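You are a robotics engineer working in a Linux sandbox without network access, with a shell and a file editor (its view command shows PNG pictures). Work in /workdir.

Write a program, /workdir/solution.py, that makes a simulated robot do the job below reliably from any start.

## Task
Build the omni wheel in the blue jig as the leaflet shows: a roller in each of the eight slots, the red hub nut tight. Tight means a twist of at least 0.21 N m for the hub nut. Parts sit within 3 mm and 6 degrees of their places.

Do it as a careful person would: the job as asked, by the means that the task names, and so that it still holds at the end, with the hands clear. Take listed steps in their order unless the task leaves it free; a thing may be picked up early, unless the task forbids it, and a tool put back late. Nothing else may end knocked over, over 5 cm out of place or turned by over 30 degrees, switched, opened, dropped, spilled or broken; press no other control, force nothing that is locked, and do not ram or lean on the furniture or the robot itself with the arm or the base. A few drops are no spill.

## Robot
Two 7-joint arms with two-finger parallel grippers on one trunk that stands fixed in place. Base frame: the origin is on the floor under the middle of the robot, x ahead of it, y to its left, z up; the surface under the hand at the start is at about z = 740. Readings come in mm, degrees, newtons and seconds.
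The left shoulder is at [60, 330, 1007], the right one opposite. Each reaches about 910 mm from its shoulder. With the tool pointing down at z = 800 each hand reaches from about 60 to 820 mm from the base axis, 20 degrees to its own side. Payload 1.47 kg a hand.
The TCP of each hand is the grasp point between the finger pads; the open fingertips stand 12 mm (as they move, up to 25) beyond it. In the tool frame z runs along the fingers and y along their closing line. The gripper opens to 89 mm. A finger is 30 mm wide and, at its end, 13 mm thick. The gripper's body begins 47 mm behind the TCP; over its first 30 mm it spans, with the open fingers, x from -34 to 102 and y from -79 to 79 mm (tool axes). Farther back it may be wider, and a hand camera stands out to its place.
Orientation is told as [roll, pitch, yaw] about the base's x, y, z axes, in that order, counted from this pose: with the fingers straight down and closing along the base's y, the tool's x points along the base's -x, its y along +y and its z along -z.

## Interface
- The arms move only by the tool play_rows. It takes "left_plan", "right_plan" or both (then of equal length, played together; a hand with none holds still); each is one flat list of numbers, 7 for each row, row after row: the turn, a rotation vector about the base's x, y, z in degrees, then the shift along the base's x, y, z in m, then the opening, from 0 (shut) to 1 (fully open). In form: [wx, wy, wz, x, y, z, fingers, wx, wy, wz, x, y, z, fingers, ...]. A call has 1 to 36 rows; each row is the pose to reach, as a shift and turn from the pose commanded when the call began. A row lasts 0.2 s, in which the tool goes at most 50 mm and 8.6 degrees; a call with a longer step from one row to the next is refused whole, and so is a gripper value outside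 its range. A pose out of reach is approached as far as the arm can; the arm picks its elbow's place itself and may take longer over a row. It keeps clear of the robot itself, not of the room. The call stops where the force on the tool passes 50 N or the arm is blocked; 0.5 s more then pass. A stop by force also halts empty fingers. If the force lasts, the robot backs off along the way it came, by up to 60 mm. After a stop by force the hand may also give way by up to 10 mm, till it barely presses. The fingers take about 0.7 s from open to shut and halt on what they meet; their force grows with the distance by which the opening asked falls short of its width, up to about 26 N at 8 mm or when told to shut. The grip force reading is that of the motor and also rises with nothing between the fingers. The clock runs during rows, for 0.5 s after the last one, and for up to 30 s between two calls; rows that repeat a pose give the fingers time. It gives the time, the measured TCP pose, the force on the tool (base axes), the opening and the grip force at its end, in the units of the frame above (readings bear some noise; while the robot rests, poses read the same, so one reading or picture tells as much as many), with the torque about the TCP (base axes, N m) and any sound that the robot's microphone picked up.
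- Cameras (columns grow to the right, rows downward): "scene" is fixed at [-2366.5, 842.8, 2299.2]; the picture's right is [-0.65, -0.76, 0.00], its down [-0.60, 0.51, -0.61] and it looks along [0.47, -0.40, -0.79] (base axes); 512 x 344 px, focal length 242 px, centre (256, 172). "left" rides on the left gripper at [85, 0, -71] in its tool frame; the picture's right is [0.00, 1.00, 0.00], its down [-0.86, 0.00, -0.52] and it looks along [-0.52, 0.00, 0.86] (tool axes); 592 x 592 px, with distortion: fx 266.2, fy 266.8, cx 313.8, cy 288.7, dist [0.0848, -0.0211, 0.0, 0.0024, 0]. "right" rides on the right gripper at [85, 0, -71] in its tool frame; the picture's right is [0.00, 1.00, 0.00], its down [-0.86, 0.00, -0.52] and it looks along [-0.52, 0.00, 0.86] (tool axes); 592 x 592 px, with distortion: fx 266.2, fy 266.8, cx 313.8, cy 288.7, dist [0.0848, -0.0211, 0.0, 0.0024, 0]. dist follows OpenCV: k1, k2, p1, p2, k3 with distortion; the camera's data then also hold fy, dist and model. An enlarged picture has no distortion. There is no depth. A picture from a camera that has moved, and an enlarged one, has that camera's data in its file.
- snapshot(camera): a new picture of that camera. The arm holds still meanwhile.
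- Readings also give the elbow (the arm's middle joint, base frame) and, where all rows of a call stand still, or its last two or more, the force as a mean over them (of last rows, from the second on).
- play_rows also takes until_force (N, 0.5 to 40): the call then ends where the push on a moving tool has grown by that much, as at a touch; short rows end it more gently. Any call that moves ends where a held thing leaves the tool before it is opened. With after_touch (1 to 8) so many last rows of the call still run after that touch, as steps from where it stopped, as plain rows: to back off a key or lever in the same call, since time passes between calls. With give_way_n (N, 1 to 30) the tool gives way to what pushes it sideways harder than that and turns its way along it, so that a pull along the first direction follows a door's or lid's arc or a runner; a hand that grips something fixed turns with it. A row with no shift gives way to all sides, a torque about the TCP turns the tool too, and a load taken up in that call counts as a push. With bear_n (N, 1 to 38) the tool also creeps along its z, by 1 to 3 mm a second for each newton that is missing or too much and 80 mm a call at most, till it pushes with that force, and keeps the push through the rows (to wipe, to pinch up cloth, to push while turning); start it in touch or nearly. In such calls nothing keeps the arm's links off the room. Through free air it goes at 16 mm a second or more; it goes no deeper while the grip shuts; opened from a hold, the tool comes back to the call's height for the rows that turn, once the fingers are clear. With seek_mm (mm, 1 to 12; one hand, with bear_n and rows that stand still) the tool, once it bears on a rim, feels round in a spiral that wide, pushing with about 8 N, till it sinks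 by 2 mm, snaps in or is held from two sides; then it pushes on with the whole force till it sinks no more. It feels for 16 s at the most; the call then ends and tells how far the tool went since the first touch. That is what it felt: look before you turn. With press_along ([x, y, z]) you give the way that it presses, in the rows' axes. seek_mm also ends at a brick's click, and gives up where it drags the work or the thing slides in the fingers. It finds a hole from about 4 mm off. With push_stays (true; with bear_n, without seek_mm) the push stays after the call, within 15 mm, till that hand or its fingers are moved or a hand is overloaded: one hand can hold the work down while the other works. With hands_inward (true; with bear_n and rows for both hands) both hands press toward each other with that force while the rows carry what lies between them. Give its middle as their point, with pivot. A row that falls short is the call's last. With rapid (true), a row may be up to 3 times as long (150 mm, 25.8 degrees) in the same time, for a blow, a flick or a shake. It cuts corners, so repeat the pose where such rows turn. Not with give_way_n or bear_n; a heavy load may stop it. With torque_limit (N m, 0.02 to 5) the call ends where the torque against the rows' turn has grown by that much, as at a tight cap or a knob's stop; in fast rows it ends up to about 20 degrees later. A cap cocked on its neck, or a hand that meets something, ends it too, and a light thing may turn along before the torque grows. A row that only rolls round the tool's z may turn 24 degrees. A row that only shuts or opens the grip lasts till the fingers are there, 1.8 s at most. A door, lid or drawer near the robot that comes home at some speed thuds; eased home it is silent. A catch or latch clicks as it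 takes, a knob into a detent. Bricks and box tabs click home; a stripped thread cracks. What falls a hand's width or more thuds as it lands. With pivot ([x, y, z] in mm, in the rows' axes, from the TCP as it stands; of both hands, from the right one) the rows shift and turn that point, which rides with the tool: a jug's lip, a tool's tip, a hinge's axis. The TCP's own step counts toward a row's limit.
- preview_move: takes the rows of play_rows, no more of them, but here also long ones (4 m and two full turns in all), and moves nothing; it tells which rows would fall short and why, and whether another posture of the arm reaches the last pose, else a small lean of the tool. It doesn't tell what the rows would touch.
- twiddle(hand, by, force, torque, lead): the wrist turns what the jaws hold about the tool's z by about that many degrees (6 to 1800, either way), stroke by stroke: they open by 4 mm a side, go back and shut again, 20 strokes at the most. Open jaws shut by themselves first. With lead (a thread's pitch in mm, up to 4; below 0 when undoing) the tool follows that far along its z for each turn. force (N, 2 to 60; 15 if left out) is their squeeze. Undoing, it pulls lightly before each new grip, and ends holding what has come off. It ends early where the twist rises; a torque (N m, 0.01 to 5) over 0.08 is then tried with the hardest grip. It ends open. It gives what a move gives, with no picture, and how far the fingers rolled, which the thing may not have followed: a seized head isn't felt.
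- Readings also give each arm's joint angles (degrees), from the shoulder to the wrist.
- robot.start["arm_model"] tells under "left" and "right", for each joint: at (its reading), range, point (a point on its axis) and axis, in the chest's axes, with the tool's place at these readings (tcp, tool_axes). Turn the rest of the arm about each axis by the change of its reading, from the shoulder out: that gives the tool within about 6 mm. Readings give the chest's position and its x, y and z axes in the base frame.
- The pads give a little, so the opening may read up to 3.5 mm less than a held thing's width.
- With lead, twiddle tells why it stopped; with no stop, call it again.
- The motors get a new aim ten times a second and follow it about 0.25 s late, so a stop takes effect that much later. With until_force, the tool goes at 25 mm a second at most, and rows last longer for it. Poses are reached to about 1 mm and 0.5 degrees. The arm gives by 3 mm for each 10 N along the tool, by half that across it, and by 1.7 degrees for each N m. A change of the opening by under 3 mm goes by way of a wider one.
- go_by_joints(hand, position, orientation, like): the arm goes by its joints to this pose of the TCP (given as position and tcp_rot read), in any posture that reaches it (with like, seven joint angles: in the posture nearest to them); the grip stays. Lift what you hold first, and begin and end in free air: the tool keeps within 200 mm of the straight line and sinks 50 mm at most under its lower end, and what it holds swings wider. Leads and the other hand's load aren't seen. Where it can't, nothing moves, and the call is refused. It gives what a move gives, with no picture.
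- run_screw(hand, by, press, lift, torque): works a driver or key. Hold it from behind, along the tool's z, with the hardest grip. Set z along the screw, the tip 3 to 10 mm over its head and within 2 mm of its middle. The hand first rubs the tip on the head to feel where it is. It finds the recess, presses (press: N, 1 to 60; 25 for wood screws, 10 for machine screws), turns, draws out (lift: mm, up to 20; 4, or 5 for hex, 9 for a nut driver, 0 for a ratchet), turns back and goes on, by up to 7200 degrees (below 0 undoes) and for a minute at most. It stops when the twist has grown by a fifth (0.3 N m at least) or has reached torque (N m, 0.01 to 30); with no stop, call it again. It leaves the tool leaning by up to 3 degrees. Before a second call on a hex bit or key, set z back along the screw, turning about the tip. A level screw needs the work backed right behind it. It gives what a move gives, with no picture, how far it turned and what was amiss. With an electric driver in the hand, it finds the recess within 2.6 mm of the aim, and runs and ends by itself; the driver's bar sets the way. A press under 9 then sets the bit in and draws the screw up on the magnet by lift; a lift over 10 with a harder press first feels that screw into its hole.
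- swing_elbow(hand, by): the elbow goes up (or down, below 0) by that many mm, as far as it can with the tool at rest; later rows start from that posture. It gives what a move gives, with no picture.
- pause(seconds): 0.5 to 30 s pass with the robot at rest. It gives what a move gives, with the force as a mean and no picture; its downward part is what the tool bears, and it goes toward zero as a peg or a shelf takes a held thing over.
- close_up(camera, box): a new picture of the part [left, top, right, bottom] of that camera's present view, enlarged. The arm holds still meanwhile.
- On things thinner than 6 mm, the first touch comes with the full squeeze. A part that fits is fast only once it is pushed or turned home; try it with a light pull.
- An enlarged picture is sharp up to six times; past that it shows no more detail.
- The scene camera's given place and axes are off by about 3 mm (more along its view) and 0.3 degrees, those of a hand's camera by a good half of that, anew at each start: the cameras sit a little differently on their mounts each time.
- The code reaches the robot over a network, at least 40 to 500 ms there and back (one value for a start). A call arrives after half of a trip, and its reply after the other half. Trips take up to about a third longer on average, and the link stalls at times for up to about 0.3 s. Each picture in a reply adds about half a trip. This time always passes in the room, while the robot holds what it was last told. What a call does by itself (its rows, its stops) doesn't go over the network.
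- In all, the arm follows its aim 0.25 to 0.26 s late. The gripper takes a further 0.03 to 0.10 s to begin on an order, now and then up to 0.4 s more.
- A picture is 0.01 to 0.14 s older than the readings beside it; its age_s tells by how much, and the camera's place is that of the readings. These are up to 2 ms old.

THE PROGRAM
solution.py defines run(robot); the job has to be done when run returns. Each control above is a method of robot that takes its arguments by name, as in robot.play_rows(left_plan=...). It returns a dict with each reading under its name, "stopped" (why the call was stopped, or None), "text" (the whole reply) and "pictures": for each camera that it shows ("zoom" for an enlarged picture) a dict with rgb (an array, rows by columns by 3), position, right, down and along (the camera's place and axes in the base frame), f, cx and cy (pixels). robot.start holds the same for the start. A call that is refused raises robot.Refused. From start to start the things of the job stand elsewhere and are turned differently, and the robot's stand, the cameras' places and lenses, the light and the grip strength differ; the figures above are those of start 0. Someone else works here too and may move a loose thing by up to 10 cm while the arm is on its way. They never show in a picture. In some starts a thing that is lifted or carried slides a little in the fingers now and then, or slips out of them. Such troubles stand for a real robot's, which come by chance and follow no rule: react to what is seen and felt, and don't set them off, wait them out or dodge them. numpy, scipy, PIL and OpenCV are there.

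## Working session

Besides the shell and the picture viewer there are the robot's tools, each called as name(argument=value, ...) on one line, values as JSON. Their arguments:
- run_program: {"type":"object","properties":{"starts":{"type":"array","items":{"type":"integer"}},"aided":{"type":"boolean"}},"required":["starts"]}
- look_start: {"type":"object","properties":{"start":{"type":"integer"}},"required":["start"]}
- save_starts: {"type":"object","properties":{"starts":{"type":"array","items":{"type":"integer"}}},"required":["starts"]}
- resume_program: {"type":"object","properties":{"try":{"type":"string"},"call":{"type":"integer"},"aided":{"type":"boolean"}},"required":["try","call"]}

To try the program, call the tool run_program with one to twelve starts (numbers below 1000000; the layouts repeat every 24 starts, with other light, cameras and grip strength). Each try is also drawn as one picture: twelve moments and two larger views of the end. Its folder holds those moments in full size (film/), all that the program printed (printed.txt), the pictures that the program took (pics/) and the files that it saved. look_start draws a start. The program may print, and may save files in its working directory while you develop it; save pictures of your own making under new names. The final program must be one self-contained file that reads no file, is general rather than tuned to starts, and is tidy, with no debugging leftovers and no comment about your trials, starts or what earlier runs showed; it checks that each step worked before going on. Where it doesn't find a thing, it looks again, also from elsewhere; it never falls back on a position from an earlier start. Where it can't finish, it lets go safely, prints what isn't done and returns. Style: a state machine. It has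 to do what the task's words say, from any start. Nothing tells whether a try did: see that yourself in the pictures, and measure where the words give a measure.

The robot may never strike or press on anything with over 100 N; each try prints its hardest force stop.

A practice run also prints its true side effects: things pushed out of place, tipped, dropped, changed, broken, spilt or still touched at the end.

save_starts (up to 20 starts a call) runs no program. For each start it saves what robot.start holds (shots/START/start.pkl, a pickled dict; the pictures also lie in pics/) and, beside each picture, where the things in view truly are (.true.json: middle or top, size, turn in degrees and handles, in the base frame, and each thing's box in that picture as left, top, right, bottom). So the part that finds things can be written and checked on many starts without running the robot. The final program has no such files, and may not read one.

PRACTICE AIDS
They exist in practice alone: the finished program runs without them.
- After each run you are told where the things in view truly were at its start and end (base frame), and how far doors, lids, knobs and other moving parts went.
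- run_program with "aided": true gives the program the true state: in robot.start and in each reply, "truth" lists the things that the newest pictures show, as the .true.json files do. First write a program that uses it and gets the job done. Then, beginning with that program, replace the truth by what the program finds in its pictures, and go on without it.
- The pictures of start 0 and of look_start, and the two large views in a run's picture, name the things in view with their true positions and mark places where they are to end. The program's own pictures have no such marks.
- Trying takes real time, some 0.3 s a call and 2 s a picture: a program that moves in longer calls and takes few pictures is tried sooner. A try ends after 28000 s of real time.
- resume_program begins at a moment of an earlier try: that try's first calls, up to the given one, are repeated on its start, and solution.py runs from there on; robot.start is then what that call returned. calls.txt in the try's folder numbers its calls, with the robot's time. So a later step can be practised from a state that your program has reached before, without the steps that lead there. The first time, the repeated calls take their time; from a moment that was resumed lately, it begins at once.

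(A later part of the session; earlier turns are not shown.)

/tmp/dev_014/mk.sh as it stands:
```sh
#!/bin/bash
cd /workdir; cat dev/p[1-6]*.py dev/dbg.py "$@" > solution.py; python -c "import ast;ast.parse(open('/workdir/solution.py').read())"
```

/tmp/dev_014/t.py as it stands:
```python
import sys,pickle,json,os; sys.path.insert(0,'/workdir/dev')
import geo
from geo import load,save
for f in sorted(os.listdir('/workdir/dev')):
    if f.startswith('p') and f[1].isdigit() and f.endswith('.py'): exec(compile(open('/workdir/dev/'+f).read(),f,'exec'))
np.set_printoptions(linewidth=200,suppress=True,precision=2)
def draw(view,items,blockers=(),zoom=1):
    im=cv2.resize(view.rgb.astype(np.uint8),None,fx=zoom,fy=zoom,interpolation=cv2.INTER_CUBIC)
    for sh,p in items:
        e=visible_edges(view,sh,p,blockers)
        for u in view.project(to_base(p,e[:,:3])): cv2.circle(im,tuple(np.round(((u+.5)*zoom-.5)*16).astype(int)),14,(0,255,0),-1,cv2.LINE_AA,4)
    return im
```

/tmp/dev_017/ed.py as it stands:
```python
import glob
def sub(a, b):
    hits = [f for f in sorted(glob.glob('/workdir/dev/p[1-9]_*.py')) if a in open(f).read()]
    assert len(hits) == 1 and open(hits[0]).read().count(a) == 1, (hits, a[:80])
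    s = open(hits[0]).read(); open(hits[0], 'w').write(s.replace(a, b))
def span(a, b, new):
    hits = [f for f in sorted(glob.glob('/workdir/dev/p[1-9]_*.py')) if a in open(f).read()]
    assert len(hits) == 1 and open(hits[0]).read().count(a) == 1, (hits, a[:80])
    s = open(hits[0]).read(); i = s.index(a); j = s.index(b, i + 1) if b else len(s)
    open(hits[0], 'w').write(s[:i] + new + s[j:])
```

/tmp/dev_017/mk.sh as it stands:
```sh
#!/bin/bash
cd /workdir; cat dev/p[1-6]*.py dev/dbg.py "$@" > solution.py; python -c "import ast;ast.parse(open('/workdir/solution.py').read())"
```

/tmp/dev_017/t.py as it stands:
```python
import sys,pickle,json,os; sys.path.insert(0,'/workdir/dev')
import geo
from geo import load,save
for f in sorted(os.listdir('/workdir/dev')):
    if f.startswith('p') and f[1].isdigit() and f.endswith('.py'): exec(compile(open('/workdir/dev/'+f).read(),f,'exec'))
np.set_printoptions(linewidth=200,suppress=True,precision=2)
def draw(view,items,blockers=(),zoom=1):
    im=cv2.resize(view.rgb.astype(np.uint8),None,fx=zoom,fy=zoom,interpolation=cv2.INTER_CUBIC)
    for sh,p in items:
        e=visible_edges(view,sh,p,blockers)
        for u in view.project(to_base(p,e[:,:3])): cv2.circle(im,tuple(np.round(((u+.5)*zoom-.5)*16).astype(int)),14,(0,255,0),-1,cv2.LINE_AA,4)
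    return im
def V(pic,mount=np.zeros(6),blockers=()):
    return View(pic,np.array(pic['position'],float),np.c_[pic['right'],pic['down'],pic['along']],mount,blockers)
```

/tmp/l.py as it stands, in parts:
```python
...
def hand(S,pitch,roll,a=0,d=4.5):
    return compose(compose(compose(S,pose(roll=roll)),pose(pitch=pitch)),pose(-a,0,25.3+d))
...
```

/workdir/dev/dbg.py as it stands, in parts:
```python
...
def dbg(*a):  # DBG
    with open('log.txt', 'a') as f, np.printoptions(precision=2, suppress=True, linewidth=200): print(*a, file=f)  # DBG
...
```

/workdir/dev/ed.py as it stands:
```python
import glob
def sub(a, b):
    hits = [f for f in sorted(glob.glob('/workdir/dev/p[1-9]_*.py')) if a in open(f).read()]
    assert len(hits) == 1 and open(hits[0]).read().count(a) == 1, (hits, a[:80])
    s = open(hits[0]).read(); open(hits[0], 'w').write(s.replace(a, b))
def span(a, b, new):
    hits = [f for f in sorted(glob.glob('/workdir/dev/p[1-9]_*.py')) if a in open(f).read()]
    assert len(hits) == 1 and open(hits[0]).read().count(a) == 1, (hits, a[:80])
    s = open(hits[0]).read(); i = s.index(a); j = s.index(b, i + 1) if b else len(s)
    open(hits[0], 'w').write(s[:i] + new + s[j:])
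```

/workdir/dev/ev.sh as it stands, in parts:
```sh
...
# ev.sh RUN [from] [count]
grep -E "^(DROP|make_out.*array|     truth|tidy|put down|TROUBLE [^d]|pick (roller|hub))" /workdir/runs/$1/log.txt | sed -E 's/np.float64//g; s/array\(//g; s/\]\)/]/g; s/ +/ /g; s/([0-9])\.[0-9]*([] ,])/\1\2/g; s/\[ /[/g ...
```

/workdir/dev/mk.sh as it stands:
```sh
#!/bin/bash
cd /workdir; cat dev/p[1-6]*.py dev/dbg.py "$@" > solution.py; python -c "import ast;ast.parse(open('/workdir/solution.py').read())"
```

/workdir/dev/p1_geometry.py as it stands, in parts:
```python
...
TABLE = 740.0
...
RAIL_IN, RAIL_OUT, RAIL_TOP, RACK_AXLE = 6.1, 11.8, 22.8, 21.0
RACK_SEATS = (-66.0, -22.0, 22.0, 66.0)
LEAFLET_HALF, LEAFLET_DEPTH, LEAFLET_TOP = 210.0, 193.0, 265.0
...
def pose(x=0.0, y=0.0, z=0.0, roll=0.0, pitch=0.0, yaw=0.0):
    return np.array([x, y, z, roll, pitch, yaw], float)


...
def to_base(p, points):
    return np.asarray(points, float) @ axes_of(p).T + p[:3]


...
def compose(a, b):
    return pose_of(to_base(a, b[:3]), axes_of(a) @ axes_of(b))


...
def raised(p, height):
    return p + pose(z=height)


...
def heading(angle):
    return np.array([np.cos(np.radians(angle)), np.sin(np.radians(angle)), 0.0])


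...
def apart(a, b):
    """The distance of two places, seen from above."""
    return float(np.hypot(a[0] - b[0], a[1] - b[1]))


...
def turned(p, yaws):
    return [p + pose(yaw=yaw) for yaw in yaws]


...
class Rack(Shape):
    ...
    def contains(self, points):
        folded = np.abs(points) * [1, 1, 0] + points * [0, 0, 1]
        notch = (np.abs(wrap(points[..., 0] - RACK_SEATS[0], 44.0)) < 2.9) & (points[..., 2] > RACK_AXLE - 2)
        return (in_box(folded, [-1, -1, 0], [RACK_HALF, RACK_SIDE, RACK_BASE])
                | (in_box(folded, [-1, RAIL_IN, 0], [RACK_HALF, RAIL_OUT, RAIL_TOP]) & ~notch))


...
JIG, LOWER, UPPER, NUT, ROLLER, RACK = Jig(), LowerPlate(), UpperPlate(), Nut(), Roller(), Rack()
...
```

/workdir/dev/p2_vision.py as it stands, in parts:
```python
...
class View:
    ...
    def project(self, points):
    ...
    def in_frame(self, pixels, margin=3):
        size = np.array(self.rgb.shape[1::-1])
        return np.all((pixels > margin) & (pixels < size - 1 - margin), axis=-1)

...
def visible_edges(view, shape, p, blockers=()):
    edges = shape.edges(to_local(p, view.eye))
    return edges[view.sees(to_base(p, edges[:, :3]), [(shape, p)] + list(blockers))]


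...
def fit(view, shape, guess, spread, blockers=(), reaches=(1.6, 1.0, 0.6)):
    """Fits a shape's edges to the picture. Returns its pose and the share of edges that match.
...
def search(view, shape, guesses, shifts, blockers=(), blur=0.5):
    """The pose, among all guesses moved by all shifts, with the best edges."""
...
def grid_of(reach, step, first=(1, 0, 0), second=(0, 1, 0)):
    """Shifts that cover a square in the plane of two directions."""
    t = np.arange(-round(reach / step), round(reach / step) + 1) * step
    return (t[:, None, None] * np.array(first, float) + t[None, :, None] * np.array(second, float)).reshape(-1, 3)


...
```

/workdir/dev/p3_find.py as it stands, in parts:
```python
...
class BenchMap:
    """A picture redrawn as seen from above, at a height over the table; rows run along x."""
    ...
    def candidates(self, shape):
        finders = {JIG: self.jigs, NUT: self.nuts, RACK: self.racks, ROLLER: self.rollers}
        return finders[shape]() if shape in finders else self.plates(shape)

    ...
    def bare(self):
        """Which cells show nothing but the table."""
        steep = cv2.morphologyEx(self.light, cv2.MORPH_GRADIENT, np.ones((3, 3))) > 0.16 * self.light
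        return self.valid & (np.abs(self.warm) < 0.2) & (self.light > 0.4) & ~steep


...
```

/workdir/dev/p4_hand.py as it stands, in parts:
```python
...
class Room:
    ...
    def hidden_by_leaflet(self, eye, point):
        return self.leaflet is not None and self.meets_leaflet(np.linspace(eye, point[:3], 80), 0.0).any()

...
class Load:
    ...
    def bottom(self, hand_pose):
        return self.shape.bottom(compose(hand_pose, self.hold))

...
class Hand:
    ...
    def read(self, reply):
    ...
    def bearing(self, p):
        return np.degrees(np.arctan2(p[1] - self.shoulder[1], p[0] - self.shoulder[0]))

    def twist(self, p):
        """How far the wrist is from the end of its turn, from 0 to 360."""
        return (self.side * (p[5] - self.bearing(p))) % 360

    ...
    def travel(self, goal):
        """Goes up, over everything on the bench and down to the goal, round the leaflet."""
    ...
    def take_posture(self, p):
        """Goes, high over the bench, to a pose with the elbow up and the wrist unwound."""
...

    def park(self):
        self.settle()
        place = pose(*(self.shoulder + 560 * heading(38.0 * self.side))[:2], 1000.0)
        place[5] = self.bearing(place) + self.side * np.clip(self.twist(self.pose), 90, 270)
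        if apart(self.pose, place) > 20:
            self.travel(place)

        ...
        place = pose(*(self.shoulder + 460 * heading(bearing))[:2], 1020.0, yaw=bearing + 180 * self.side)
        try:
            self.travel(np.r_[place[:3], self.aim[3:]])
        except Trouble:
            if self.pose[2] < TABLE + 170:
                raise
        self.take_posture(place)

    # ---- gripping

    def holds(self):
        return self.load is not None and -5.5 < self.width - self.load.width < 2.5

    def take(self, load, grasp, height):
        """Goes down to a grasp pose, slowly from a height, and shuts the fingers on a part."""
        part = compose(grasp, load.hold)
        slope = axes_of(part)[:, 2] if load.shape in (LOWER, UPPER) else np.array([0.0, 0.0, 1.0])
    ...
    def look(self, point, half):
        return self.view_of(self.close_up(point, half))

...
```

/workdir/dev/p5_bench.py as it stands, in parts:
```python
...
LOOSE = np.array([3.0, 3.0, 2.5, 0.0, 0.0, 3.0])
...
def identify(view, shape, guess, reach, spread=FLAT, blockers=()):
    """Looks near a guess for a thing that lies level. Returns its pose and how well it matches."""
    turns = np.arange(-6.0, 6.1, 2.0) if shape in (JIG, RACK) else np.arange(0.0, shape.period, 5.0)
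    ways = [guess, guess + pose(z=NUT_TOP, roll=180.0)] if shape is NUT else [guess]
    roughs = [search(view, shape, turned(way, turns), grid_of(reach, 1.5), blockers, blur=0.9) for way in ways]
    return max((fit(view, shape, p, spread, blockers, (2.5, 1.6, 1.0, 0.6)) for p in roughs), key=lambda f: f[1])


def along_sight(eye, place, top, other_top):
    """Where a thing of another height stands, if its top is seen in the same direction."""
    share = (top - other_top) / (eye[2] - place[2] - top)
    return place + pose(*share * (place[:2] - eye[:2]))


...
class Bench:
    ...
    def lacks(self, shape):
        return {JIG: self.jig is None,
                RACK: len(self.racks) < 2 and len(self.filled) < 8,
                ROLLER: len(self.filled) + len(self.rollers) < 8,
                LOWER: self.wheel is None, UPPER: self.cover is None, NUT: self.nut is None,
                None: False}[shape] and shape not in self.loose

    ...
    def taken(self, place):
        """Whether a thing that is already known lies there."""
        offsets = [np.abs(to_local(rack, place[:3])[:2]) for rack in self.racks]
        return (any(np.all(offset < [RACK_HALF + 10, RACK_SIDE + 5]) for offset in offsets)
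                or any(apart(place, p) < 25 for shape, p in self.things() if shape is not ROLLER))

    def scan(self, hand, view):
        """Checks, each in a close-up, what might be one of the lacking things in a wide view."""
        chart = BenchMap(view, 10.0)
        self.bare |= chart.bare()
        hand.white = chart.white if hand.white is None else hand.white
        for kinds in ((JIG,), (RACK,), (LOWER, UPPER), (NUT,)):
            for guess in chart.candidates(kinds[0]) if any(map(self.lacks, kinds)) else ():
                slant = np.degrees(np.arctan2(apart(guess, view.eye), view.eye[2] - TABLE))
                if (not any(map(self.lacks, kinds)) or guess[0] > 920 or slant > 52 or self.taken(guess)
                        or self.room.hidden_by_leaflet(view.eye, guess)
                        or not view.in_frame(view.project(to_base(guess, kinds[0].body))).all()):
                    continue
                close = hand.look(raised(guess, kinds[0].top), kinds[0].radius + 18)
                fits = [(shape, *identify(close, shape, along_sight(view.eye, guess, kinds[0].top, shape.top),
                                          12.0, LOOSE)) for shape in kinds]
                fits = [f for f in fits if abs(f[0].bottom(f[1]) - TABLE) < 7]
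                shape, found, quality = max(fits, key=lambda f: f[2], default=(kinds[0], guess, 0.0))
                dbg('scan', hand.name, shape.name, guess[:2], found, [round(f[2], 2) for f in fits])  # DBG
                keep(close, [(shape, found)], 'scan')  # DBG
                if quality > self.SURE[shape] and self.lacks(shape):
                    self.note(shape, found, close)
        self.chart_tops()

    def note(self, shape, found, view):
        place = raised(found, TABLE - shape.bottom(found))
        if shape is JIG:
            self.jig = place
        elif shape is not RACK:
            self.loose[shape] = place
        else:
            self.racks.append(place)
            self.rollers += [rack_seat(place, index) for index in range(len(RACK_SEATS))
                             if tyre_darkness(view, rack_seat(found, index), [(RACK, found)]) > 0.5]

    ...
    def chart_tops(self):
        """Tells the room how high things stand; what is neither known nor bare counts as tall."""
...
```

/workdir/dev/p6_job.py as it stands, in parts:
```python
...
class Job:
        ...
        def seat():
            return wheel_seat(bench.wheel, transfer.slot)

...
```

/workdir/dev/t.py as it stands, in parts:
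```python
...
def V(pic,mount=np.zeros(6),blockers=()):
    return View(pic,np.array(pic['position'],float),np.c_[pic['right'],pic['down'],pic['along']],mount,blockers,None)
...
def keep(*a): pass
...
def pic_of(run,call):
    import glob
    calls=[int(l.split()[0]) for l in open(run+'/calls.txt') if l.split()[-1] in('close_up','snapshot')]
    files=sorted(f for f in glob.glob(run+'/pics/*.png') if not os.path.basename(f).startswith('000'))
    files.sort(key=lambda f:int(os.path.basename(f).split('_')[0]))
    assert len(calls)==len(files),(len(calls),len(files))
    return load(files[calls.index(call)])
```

```bash
cd /workdir; python - <<'EOF'
import sys; sys.path.insert(0,'dev')
from ed import *
span("    def park(self):","    # ---- gripping",'''    def parking_place(self, twist):
        place = pose(*(self.shoulder + 560 * heading(38.0 * self.side))[:2], 1000.0)
        return place + pose(yaw=self.bearing(place) + self.side * twist)

    def park(self):
        place = self.parking_place(np.clip(self.twist(self.pose), 90, 270))
        self.settle()
        if apart(self.pose, place) > 20:
            self.travel(place)
            self.settle()

    def settle(self):
        """If the arm has left its usual posture, it draws back from the leaflet and takes that posture again."""
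        swing, _, roll, _, wrist, bend = self.reply[self.name + "_joint angles"][:6]
        if -45 < swing < 95 and abs(roll) < 75 and abs(wrist) < 100 and bend > -20:
            return
        try:
            if self.pose[0] > 560 or self.pose[2] < TABLE + 220:
                self.travel(pose(*(self.shoulder + 460 * heading(self.bearing(self.aim)))[:2], 1020.0, *self.aim[3:]))
        except Trouble:
            if self.pose[2] < TABLE + 170:
                raise
        self.take_posture(self.parking_place(180.0))

''')
sub('''    roughs = [search(view, shape, turned(way, turns), grid_of(reach, 1.5), blockers, blur=0.9) for way in ways]
''','''    roughs = [search(view, shape, turned(way, turns), grid_of(reach, 1.5), blockers, blur=0.9) for way in ways]
    if shape is RACK:
        roughs += [compose(roughs[0], pose(x=k * RACK_PITCH)) for k in (-1, 1)]
''')
sub("RACK_SEATS = (-66.0, -22.0, 22.0, 66.0)","RACK_PITCH, RACK_SEATS = 44.0, (-66.0, -22.0, 22.0, 66.0)")
sub("RACK_SEATS[0], 44.0)","RACK_SEATS[0], RACK_PITCH)")
sub('''    """Looks near a guess for a thing that lies level. Returns its pose and how well it matches."""
''','''    """Looks near a guess for a thing that lies level. Returns its pose and how well it matches.

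    The nut may be upside down, and a rack looks much the same when shifted by one seat.
    """
''')
EOF
cat > /tmp/rk.py <<'EOF'
exec(open('/workdir/dev/t.py').read())
import glob,re
for run in sorted(glob.glob('runs/02[23]_*')):
    L=[l for l in open(run+'/log.txt') if l.startswith('scan')]
    calls=sorted(int(os.path.basename(f)[1:5]) for f in glob.glob(run+'/k*_scan.jpg'))
    out=[]
    for l,c in zip(L,calls):
        if ' rack ' not in l: continue
        g,f,q=[np.array([float(x) for x in s.replace(',',' ').split()]) for s in re.findall(r'\[(.*?)\]',l)]
        v=V(pic_of(run,c))
        qs=[round(fit(v,RACK,compose(f,pose(x=k*44.)),LOOSE,(),(2.5,1.6,1,.6))[1],2) for k in(0,-1,1,-2,2)]
        out.append(f'{l.split()[1][0]}{q[0]}{qs}')
    print(run[5:],*out)
EOF
python /tmp/rk.py
```

```text
022_start14 l0.1[0.09, 0.06, 0.14, 0.08, 0.18] r0.54[0.54, 0.42, 0.41, 0.43, 0.33] r0.84[0.84, 0.7, 0.61, 0.66, 0.54]
022_start15 l0.15[0.15, 0.06, 0.15, 0.08, 0.16] l0.1[0.1, 0.1, 0.14, 0.13, 0.13] l0.1[0.11, 0.07, 0.12, 0.05, 0.15] r0.62[0.6, 0.52, 0.44, 0.5, 0.43] r0.83[0.84, 0.75, 0.66, 0.69, 0.61]
022_start17 l0.12[0.12, 0.11, 0.14, 0.08, 0.15] l0.15[0.15, 0.13, 0.11, 0.14, 0.06] r0.62[0.61, 0.56, 0.48, 0.53, 0.44] r0.72[0.71, 0.56, 0.58, 0.54, 0.56]
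022_start18 l0.12[0.13, 0.11, 0.15, 0.08, 0.15] r0.64[0.64, 0.51, 0.55, 0.48, 0.55] r0.72[0.7, 0.69, 0.61, 0.61, 0.58]
022_start20 l0.36[0.33, 0.28, 0.41, 0.24, 0.44] l0.11[0.11, 0.1, 0.13, 0.08, 0.11] r0.53[0.52, 0.41, 0.39, 0.38, 0.35] r0.71[0.7, 0.64, 0.55, 0.6, 0.48]
022_start22 l0.13[0.12, 0.13, 0.15, 0.14, 0.15] l0.23[0.23, 0.17, 0.17, 0.13, 0.18] r0.68[0.67, 0.59, 0.54, 0.59, 0.51] r0.81[0.8, 0.65, 0.59, 0.59, 0.54]
023_start24 l0.16[0.12, 0.09, 0.08, 0.09, 0.14] l0.11[0.13, 0.11, 0.1, 0.08, 0.08] r0.76[0.76, 0.65, 0.54, 0.61, 0.47] r0.79[0.8, 0.75, 0.6, 0.66, 0.49]
023_start25 l0.08[0.07, 0.05, 0.11, 0.04, 0.1] l0.12[0.12, 0.14, 0.11, 0.13, 0.11] r0.54[0.52, 0.53, 0.54, 0.47, 0.55] r0.79[0.67, 0.69, 0.68, 0.62, 0.65]
023_start26 l0.71[0.67, 0.48, 0.58, 0.45, 0.55] l0.12[0.13, 0.12, 0.09, 0.1, 0.11] r0.82[0.82, 0.7, 0.59, 0.65, 0.53] l0.61[0.19, 0.2, 0.13, 0.19, 0.25] l0.11[0.15, 0.14, 0.17, 0.13, 0.12] r0.72[0.79, 0.71, 0.56, 0.63, 0.48] l0.65[0.16, 0.24, 0.13, 0.26, 0.24] r0.74[0.77, 0.64, 0.54, 0.6, 0.48]
023_start27 r0.6[0.59, 0.47, 0.42, 0.45, 0.37] r0.74[0.74, 0.66, 0.64, 0.61, 0.6]
023_start28 l0.61[0.65, 0.57, 0.55, 0.57, 0.51] l0.13[0.13, 0.12, 0.15, 0.09, 0.16] l0.14[0.14, 0.13, 0.13, 0.14, 0.08] r0.78[0.78, 0.62, 0.56, 0.59, 0.51]
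023_start29 l0.09[0.09, 0.06, 0.08, 0.05, 0.09] l0.13[0.14, 0.08, 0.15, 0.06, 0.21] r0.59[0.6, 0.49, 0.52, 0.49, 0.47] r0.78[0.81, 0.7, 0.61, 0.68, 0.6]
023_start30 l0.15[0.15, 0.16, 0.15, 0.13, 0.17] l0.22[0.25, 0.2, 0.19, 0.23, 0.15] l0.52[0.38, 0.29, 0.47, 0.2, 0.49] r0.7[0.69, 0.63, 0.55, 0.57, 0.5] r0.62[0.66, 0.49, 0.41, 0.46, 0.33] r0.67[0.73, 0.62, 0.56, 0.53, 0.52]
023_start31 l0.08[0.09, 0.1, 0.06, 0.1, 0.05] r0.64[0.65, 0.52, 0.57, 0.48, 0.56] r0.89[0.91, 0.75, 0.65, 0.69, 0.56]
023_start32 l0.14[0.15, 0.16, 0.09, 0.16, 0.13] r0.63[0.6, 0.55, 0.5, 0.52, 0.44] r0.75[0.75, 0.66, 0.68, 0.61, 0.62]
023_start33 l0.64[0.65, 0.55, 0.57, 0.53, 0.54] l0.16[0.16, 0.07, 0.11, 0.06, 0.15] l0.15[0.16, 0.11, 0.1, 0.14, 0.07] r0.8[0.8, 0.72, 0.58, 0.68, 0.5]
023_start34 l0.11[0.1, 0.08, 0.11, 0.08, 0.11] l0.08[0.1, 0.05, 0.08, 0.05, 0.1] r0.53[0.54, 0.43, 0.42, 0.44, 0.42] r0.74[0.73, 0.61, 0.63, 0.55, 0.64]
023_start35 l0.08[0.07, 0.05, 0.08, 0.04, 0.08] l0.15[0.16, 0.09, 0.15, 0.05, 0.17] r0.59[0.6, 0.49, 0.46, 0.44, 0.44] r0.7[0.69, 0.74, 0.65, 0.67, 0.59]
```

```bash
cd /workdir; cat > /tmp/rk.py <<'EOF'
exec(open('/workdir/dev/t.py').read())
import glob,re
for run in sorted(glob.glob('runs/02[23]_*')):
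    L=[l for l in open(run+'/log.txt') if l.startswith('scan')]
    calls=sorted(int(os.path.basename(f)[1:5]) for f in glob.glob(run+'/k*_scan.jpg'))
    out=[]
    for l,c in zip(L,calls):
        if ' rack ' not in l or c>20: continue
        g,f,q=[np.array([float(x) for x in s.replace(',',' ').split()]) for s in re.findall(r'\[(.*?)\]',l)]
        if q[0]<.3: continue
        v=V(pic_of(run,c))
        f=search(v,RACK,turned(f,[-1,0,1]),grid_of(6,1.5),blur=.9)
        f=fit(v,RACK,f,LOOSE,(),(2.5,1.6,1,.6))[0]
        fs=[fit(v,RACK,compose(f,pose(x=k*44.)),LOOSE,(),(2.5,1.6,1,.6)) for k in(0,-1,1)]
        qs=[int(q*len(visible_edges(v,RACK,p))) for p,q in fs]
        out.append(f'{l.split()[1][0]}{q[0]}{qs}')
    print(run[5:],*out)
EOF
python /tmp/rk.py
```

```text
022_start14 r0.54[234, 147, 154] r0.84[366, 245, 241]
022_start15 r0.62[257, 172, 170] r0.83[363, 253, 252]
022_start17 r0.62[238, 167, 172] r0.72[301, 188, 215]
022_start18 r0.64[238, 172, 168] r0.72[358, 236, 249]
022_start20 l0.36[152, 119, 180] r0.53[215, 134, 141] r0.71[305, 229, 232]
022_start22 r0.68[247, 179, 169] r0.81[347, 237, 233]
023_start24 r0.76[324, 223, 221] r0.79[339, 262, 252]
023_start25 r0.54[223, 183, 196] r0.79[294, 238, 246]
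023_start26 l0.71[288, 200, 200] r0.82[345, 247, 243]
023_start27 r0.6[254, 166, 168] r0.74[320, 225, 231]
023_start28 l0.61[250, 172, 166] r0.78[334, 218, 218]
023_start29 r0.59[248, 175, 175] r0.78[344, 248, 234]
023_start30 l0.52[257, 194, 329] r0.7[307, 214, 211]
023_start31 r0.64[241, 175, 169] r0.89[398, 272, 264]
023_start32 r0.63[249, 177, 184] r0.75[315, 235, 240]
023_start33 l0.64[247, 172, 170] r0.8[349, 253, 244]
023_start34 r0.53[194, 134, 136] r0.74[314, 213, 221]
023_start35 r0.59[255, 164, 166] r0.7[302, 262, 259]
```

```bash
cd /workdir; python - <<'EOF'
import sys; sys.path.insert(0,'dev')
from ed import *
sub('''    return max((fit(view, shape, p, spread, blockers, (2.5, 1.6, 1.0, 0.6)) for p in roughs), key=lambda f: f[1])
''','''    fits = [fit(view, shape, p, spread, blockers, (2.5, 1.6, 1.0, 0.6)) for p in roughs]
    return max(fits, key=lambda f: f[1] * (len(visible_edges(view, shape, f[0])) if shape is RACK else 1))
''')
span("    def scan(self, hand, view):","    def note(self, shape, found, view):",'''    def scan(self, hand, view):
        """Checks, each in a close-up, what might be one of the lacking things in a wide view."""
        chart = BenchMap(view, 10.0)
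        self.bare |= chart.bare()
        hand.white = chart.white if hand.white is None else hand.white
        for kinds in ((JIG,), (RACK,), (LOWER, UPPER), (NUT,)):
            for guess in chart.candidates(kinds[0]) if any(map(self.lacks, kinds)) else ():
                elsewhere = self.check(hand, view, kinds, guess)
                if elsewhere is not None:
                    self.check(hand, view, kinds, elsewhere)
        self.chart_tops()

    def check(self, hand, view, kinds, guess):
        """Notes a thing of one of these kinds at a place. Returns a better place if it is well off the middle."""
        slant = np.degrees(np.arctan2(apart(guess, view.eye), view.eye[2] - TABLE))
        if (not any(map(self.lacks, kinds)) or guess[0] > 920 or slant > 52 or self.taken(guess)
                or self.room.hidden_by_leaflet(view.eye, guess)
                or not view.in_frame(view.project(to_base(guess, kinds[0].body))).all()):
            return None
        close = hand.look(raised(guess, kinds[0].top), kinds[0].radius + 18)
        fits = [(shape, *identify(close, shape, along_sight(view.eye, guess, kinds[0].top, shape.top), 12.0, LOOSE))
                for shape in kinds]
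        fits = [f for f in fits if abs(f[0].bottom(f[1]) - TABLE) < 7]
        shape, found, quality = max(fits, key=lambda f: f[2], default=(kinds[0], guess, 0.0))
        dbg('scan', hand.name, shape.name, guess[:2], found, [round(f[2], 2) for f in fits])  # DBG
        keep(close, [(shape, found)], 'scan')  # DBG
        if quality > self.SURE[shape] and self.lacks(shape):
            if shape is RACK and apart(found, guess) > RACK_PITCH / 2:
                return pose(*found[:2], TABLE, yaw=found[5])
            self.note(shape, found, close)
        return None

''')
EOF
grep -n "def next_step" -A16 dev/p6_job.py; grep -h "scan.* rack" runs/02[23]*/log.txt | python -c "
import sys,re,numpy as np
for l in sys.stdin:
    g,f,q=[np.array([float(x) for x in s.replace(',',' ').split()]) for s in re.findall(r'\[(.*?)\]',l)]
    if len(q) and q[0]>.45: print(int(np.hypot(*(g-f[:2]))),end=' ')
"; grep -n -B3 -A25 "TROUBLE" runs/023_start26/log.txt | grep -vE "^[0-9]+-  #|seated" | cut -c1-200
```

```text
49:    def next_step(self):
50-        bench, shape = self.bench, self.bench.needed()
51-        if any(hand.jig is None for hand in self.hands):
52-            return State.CALIBRATE
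53-        if shape is not ROLLER and bench.lacks(shape):
54-            return State.SEARCH
55-        if shape in bench.loose and not bench.lies_ready(shape):
56-            return State.TIDY
57-        if bench.wheel is not None and not self.inspected:
58-            return State.INSPECT
59-        if bench.lacks(shape):
60-            return State.SEARCH
61-        return {LOWER: State.TAKE_LOWER, ROLLER: State.TAKE_ROLLER, UPPER: State.TAKE_UPPER, NUT: State.TAKE_NUT,
62-                None: State.LEAVE if self.tight else State.TIGHTEN}[shape]
63-
64-    def use(self, hand):
65-        """Clears the bench for one hand."""
3 2 7 4 3 4 7 5 5 2 5 4 2 1 3 3 3 3 4 1 2 1 1 2 3 2 4 1 17 3 3 2 4 2 4 2 7 2 7 4 4 0 40-STATE SET_LOWER 48
42:TROUBLE the left arm did not get through: stopped in row 11 (left hand): the held thing left the tool; the commanded pose is now the measured one
43-STATE RECOVER 49
45-STATE SURVEY 51
47-leaflet [917.75 -25.   740.     0.     0.     4.  ]
48-scan left rack [ 727.47 -173.7 ] [ 730.18 -177.68  742.15    0.     -0.    -76.01] [0.61]
49-scan left rack [657.1   35.39] [662.45  34.47 742.76   0.     0.   179.93] [0.11]
50-scan left lower plate [653.   126.63] [651.78 123.43 741.43  -0.    -0.    13.1 ] [0.9]
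51-scan left upper plate [549.48  38.75] [552.42  34.03 740.67  -0.    -0.    12.25] [0.93]
52-scan left hub nut [745.   308.68] [745.34 308.39 737.85  -0.     0.    10.8 ] [0.85]
53-scan right rack [ 580.71 -212.3 ] [ 582.08 -211.27  740.41    0.     -0.    -80.7 ] [0.72]
54-STATE TAKE_LOWER 61
55-fetch lower plate ('left', array([651.78, 123.43, 791.29,  -0.  ,   0.  , 160.  ]))
60-pick lower plate [651.78 123.43 740.    -0.    -0.    13.1 ] [650.86 123.95 739.97   0.    -0.    13.12] 0.88
65-STATE SET_LOWER 72
67-load lower plate [   0.26   -0.69  -50.63    0.08   -0.05 -146.98] -> [   0.25    0.06  -51.04    0.6    -0.12 -147.08] 0.83
--
158-load roller [  0.66  -0.   -28.4   -0.    -0.    -0.  ] -> [  2.45   0.12 -31.9    0.36   0.    -0.62] 0.94
159-wheel right [680.06   0.09 762.92  -0.     0.    45.61] 0.91
161:TROUBLE the right arm did not get through: stopped in row 4 (right hand): the held thing left the tool; the commanded pose is now the measured one
162-STATE RECOVER 151
164-STATE SURVEY 153
167-leaflet [917.89 -27.   740.     0.     0.     4.  ]
168-scan left rack [ 729.48 -175.7 ] [ 730.16 -177.88  742.71    0.     -0.    -75.83] [0.65]
169-scan left upper plate [549.48  38.73] [552.36  33.55 740.92  -0.    -0.    12.32] [0.93]
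170-scan left hub nut [745.   308.13] [744.95 307.98 737.82  -0.     0.    10.84] [0.86]
171-scan right rack [ 580.71 -212.31] [ 582.1  -211.33  740.42    0.     -0.    -80.91] [0.74]
172-STATE INSPECT 163
177-wheel right [679.97  -0.07 762.73   0.     0.    45.66] 0.77
186-STATE SEARCH 170
```

```bash
cd /workdir; dev/mk.sh; awk 'length>120 && !/# DBG/ {print FILENAME": "FNR": "length": "$0}' dev/p[1-6]*.py; cat > dev/sum.sh <<'EOF'
#!/bin/bash
# short summary of a batch
for r in /workdir/runs/$1_*; do
  echo -n "$(basename $r) joints=$(grep -c go_by_joints $r/calls.txt) "
  grep STATE $r/log.txt | grep -vE "ROLLER|CALIB|TAKE_|START_NUT|LEAVE" | awk '{printf "%s:%s ", substr($2,1,7),$3}'
  echo -n "| gap $(grep '^nut' $r/log.txt | tail -1 | awk '{print $NF}')"
  echo " | dark $(grep '^seated' $r/log.txt | tail -8 | awk '{print $(NF-1)}' | sort -n | head -1) q $(grep '^seated' $r/log.txt | tail -8 | awk '{print $NF}' | sort -n | head -1)"
done
EOF
chmod +x dev/sum.sh; dev/sum.sh 023; cp -r dev /tmp/dev_024
```

```text
023_start24 joints=38 SURVEY:0 SET_LOW:49 INSPECT:198 SET_UPP:216 TIGHTEN:239 CHECK_N:266 | gap 0.97 | dark 0.84 q 0.57
023_start25 joints=35 SURVEY:0 SET_LOW:49 INSPECT:184 SET_UPP:198 TIDY:205 TIGHTEN:245 CHECK_N:281 | gap 0.5 | dark 0.84 q 0.72
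023_start26 joints=43 SURVEY:0 SET_LOW:48 RECOVER:49 SURVEY:51 SET_LOW:72 RECOVER:151 SURVEY:153 INSPECT:163 SEARCH:170 TIDY:193 INSPECT:293 SET_UPP:307 TIGHTEN:328 CHECK_N:347 | gap 0.58 | dark 0.89 q 0.72
023_start27 joints=31 SURVEY:0 SET_LOW:47 INSPECT:186 SET_UPP:200 TIDY:212 TIGHTEN:248 CHECK_N:279 | gap 0.35 | dark 0.84 q 0.64
023_start28 joints=23 SURVEY:0 SET_LOW:49 INSPECT:188 SET_UPP:202 TIGHTEN:223 CHECK_N:243 | gap 0.46 | dark 0.89 q 0.71
023_start29 joints=31 SURVEY:0 SET_LOW:49 INSPECT:188 SET_UPP:202 TIDY:209 TIGHTEN:245 CHECK_N:272 | gap 0.25 | dark 0.84 q 0.66
023_start30 joints=121 SURVEY:0 SET_LOW:49 SEARCH:60 SURVEY:359 INSPECT:369 INSPECT:524 SET_UPP:542 TIDY:549 TIGHTEN:589 CHECK_N:616 | gap 0.57 | dark 0.84 q 0.61
023_start31 joints=26 SURVEY:0 SET_LOW:48 INSPECT:187 SET_UPP:201 TIDY:209 TIGHTEN:245 CHECK_N:263 | gap 0.85 | dark 0.84 q 0.66
023_start32 joints=36 SURVEY:0 SET_LOW:49 INSPECT:184 SET_UPP:198 TIDY:205 TIDY:227 TIGHTEN:267 CHECK_N:294 | gap 0.74 | dark 0.84 q 0.65
023_start33 joints=38 SURVEY:0 SET_LOW:49 INSPECT:202 SET_UPP:220 TIGHTEN:243 CHECK_N:270 | gap 0.82 | dark 0.89 q 0.79
023_start34 joints=36 SURVEY:0 SET_LOW:49 INSPECT:192 RECOVER:205 SURVEY:207 INSPECT:213 SET_UPP:231 TIDY:239 TIGHTEN:275 CHECK_N:302 | gap 0.47 | dark 0.89 q 0.47
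023_start35 joints=23 SURVEY:0 SET_LOW:50 INSPECT:189 SET_UPP:203 TIGHTEN:224 CHECK_N:243 | gap -0.04 | dark 0.84 q 0.68
```

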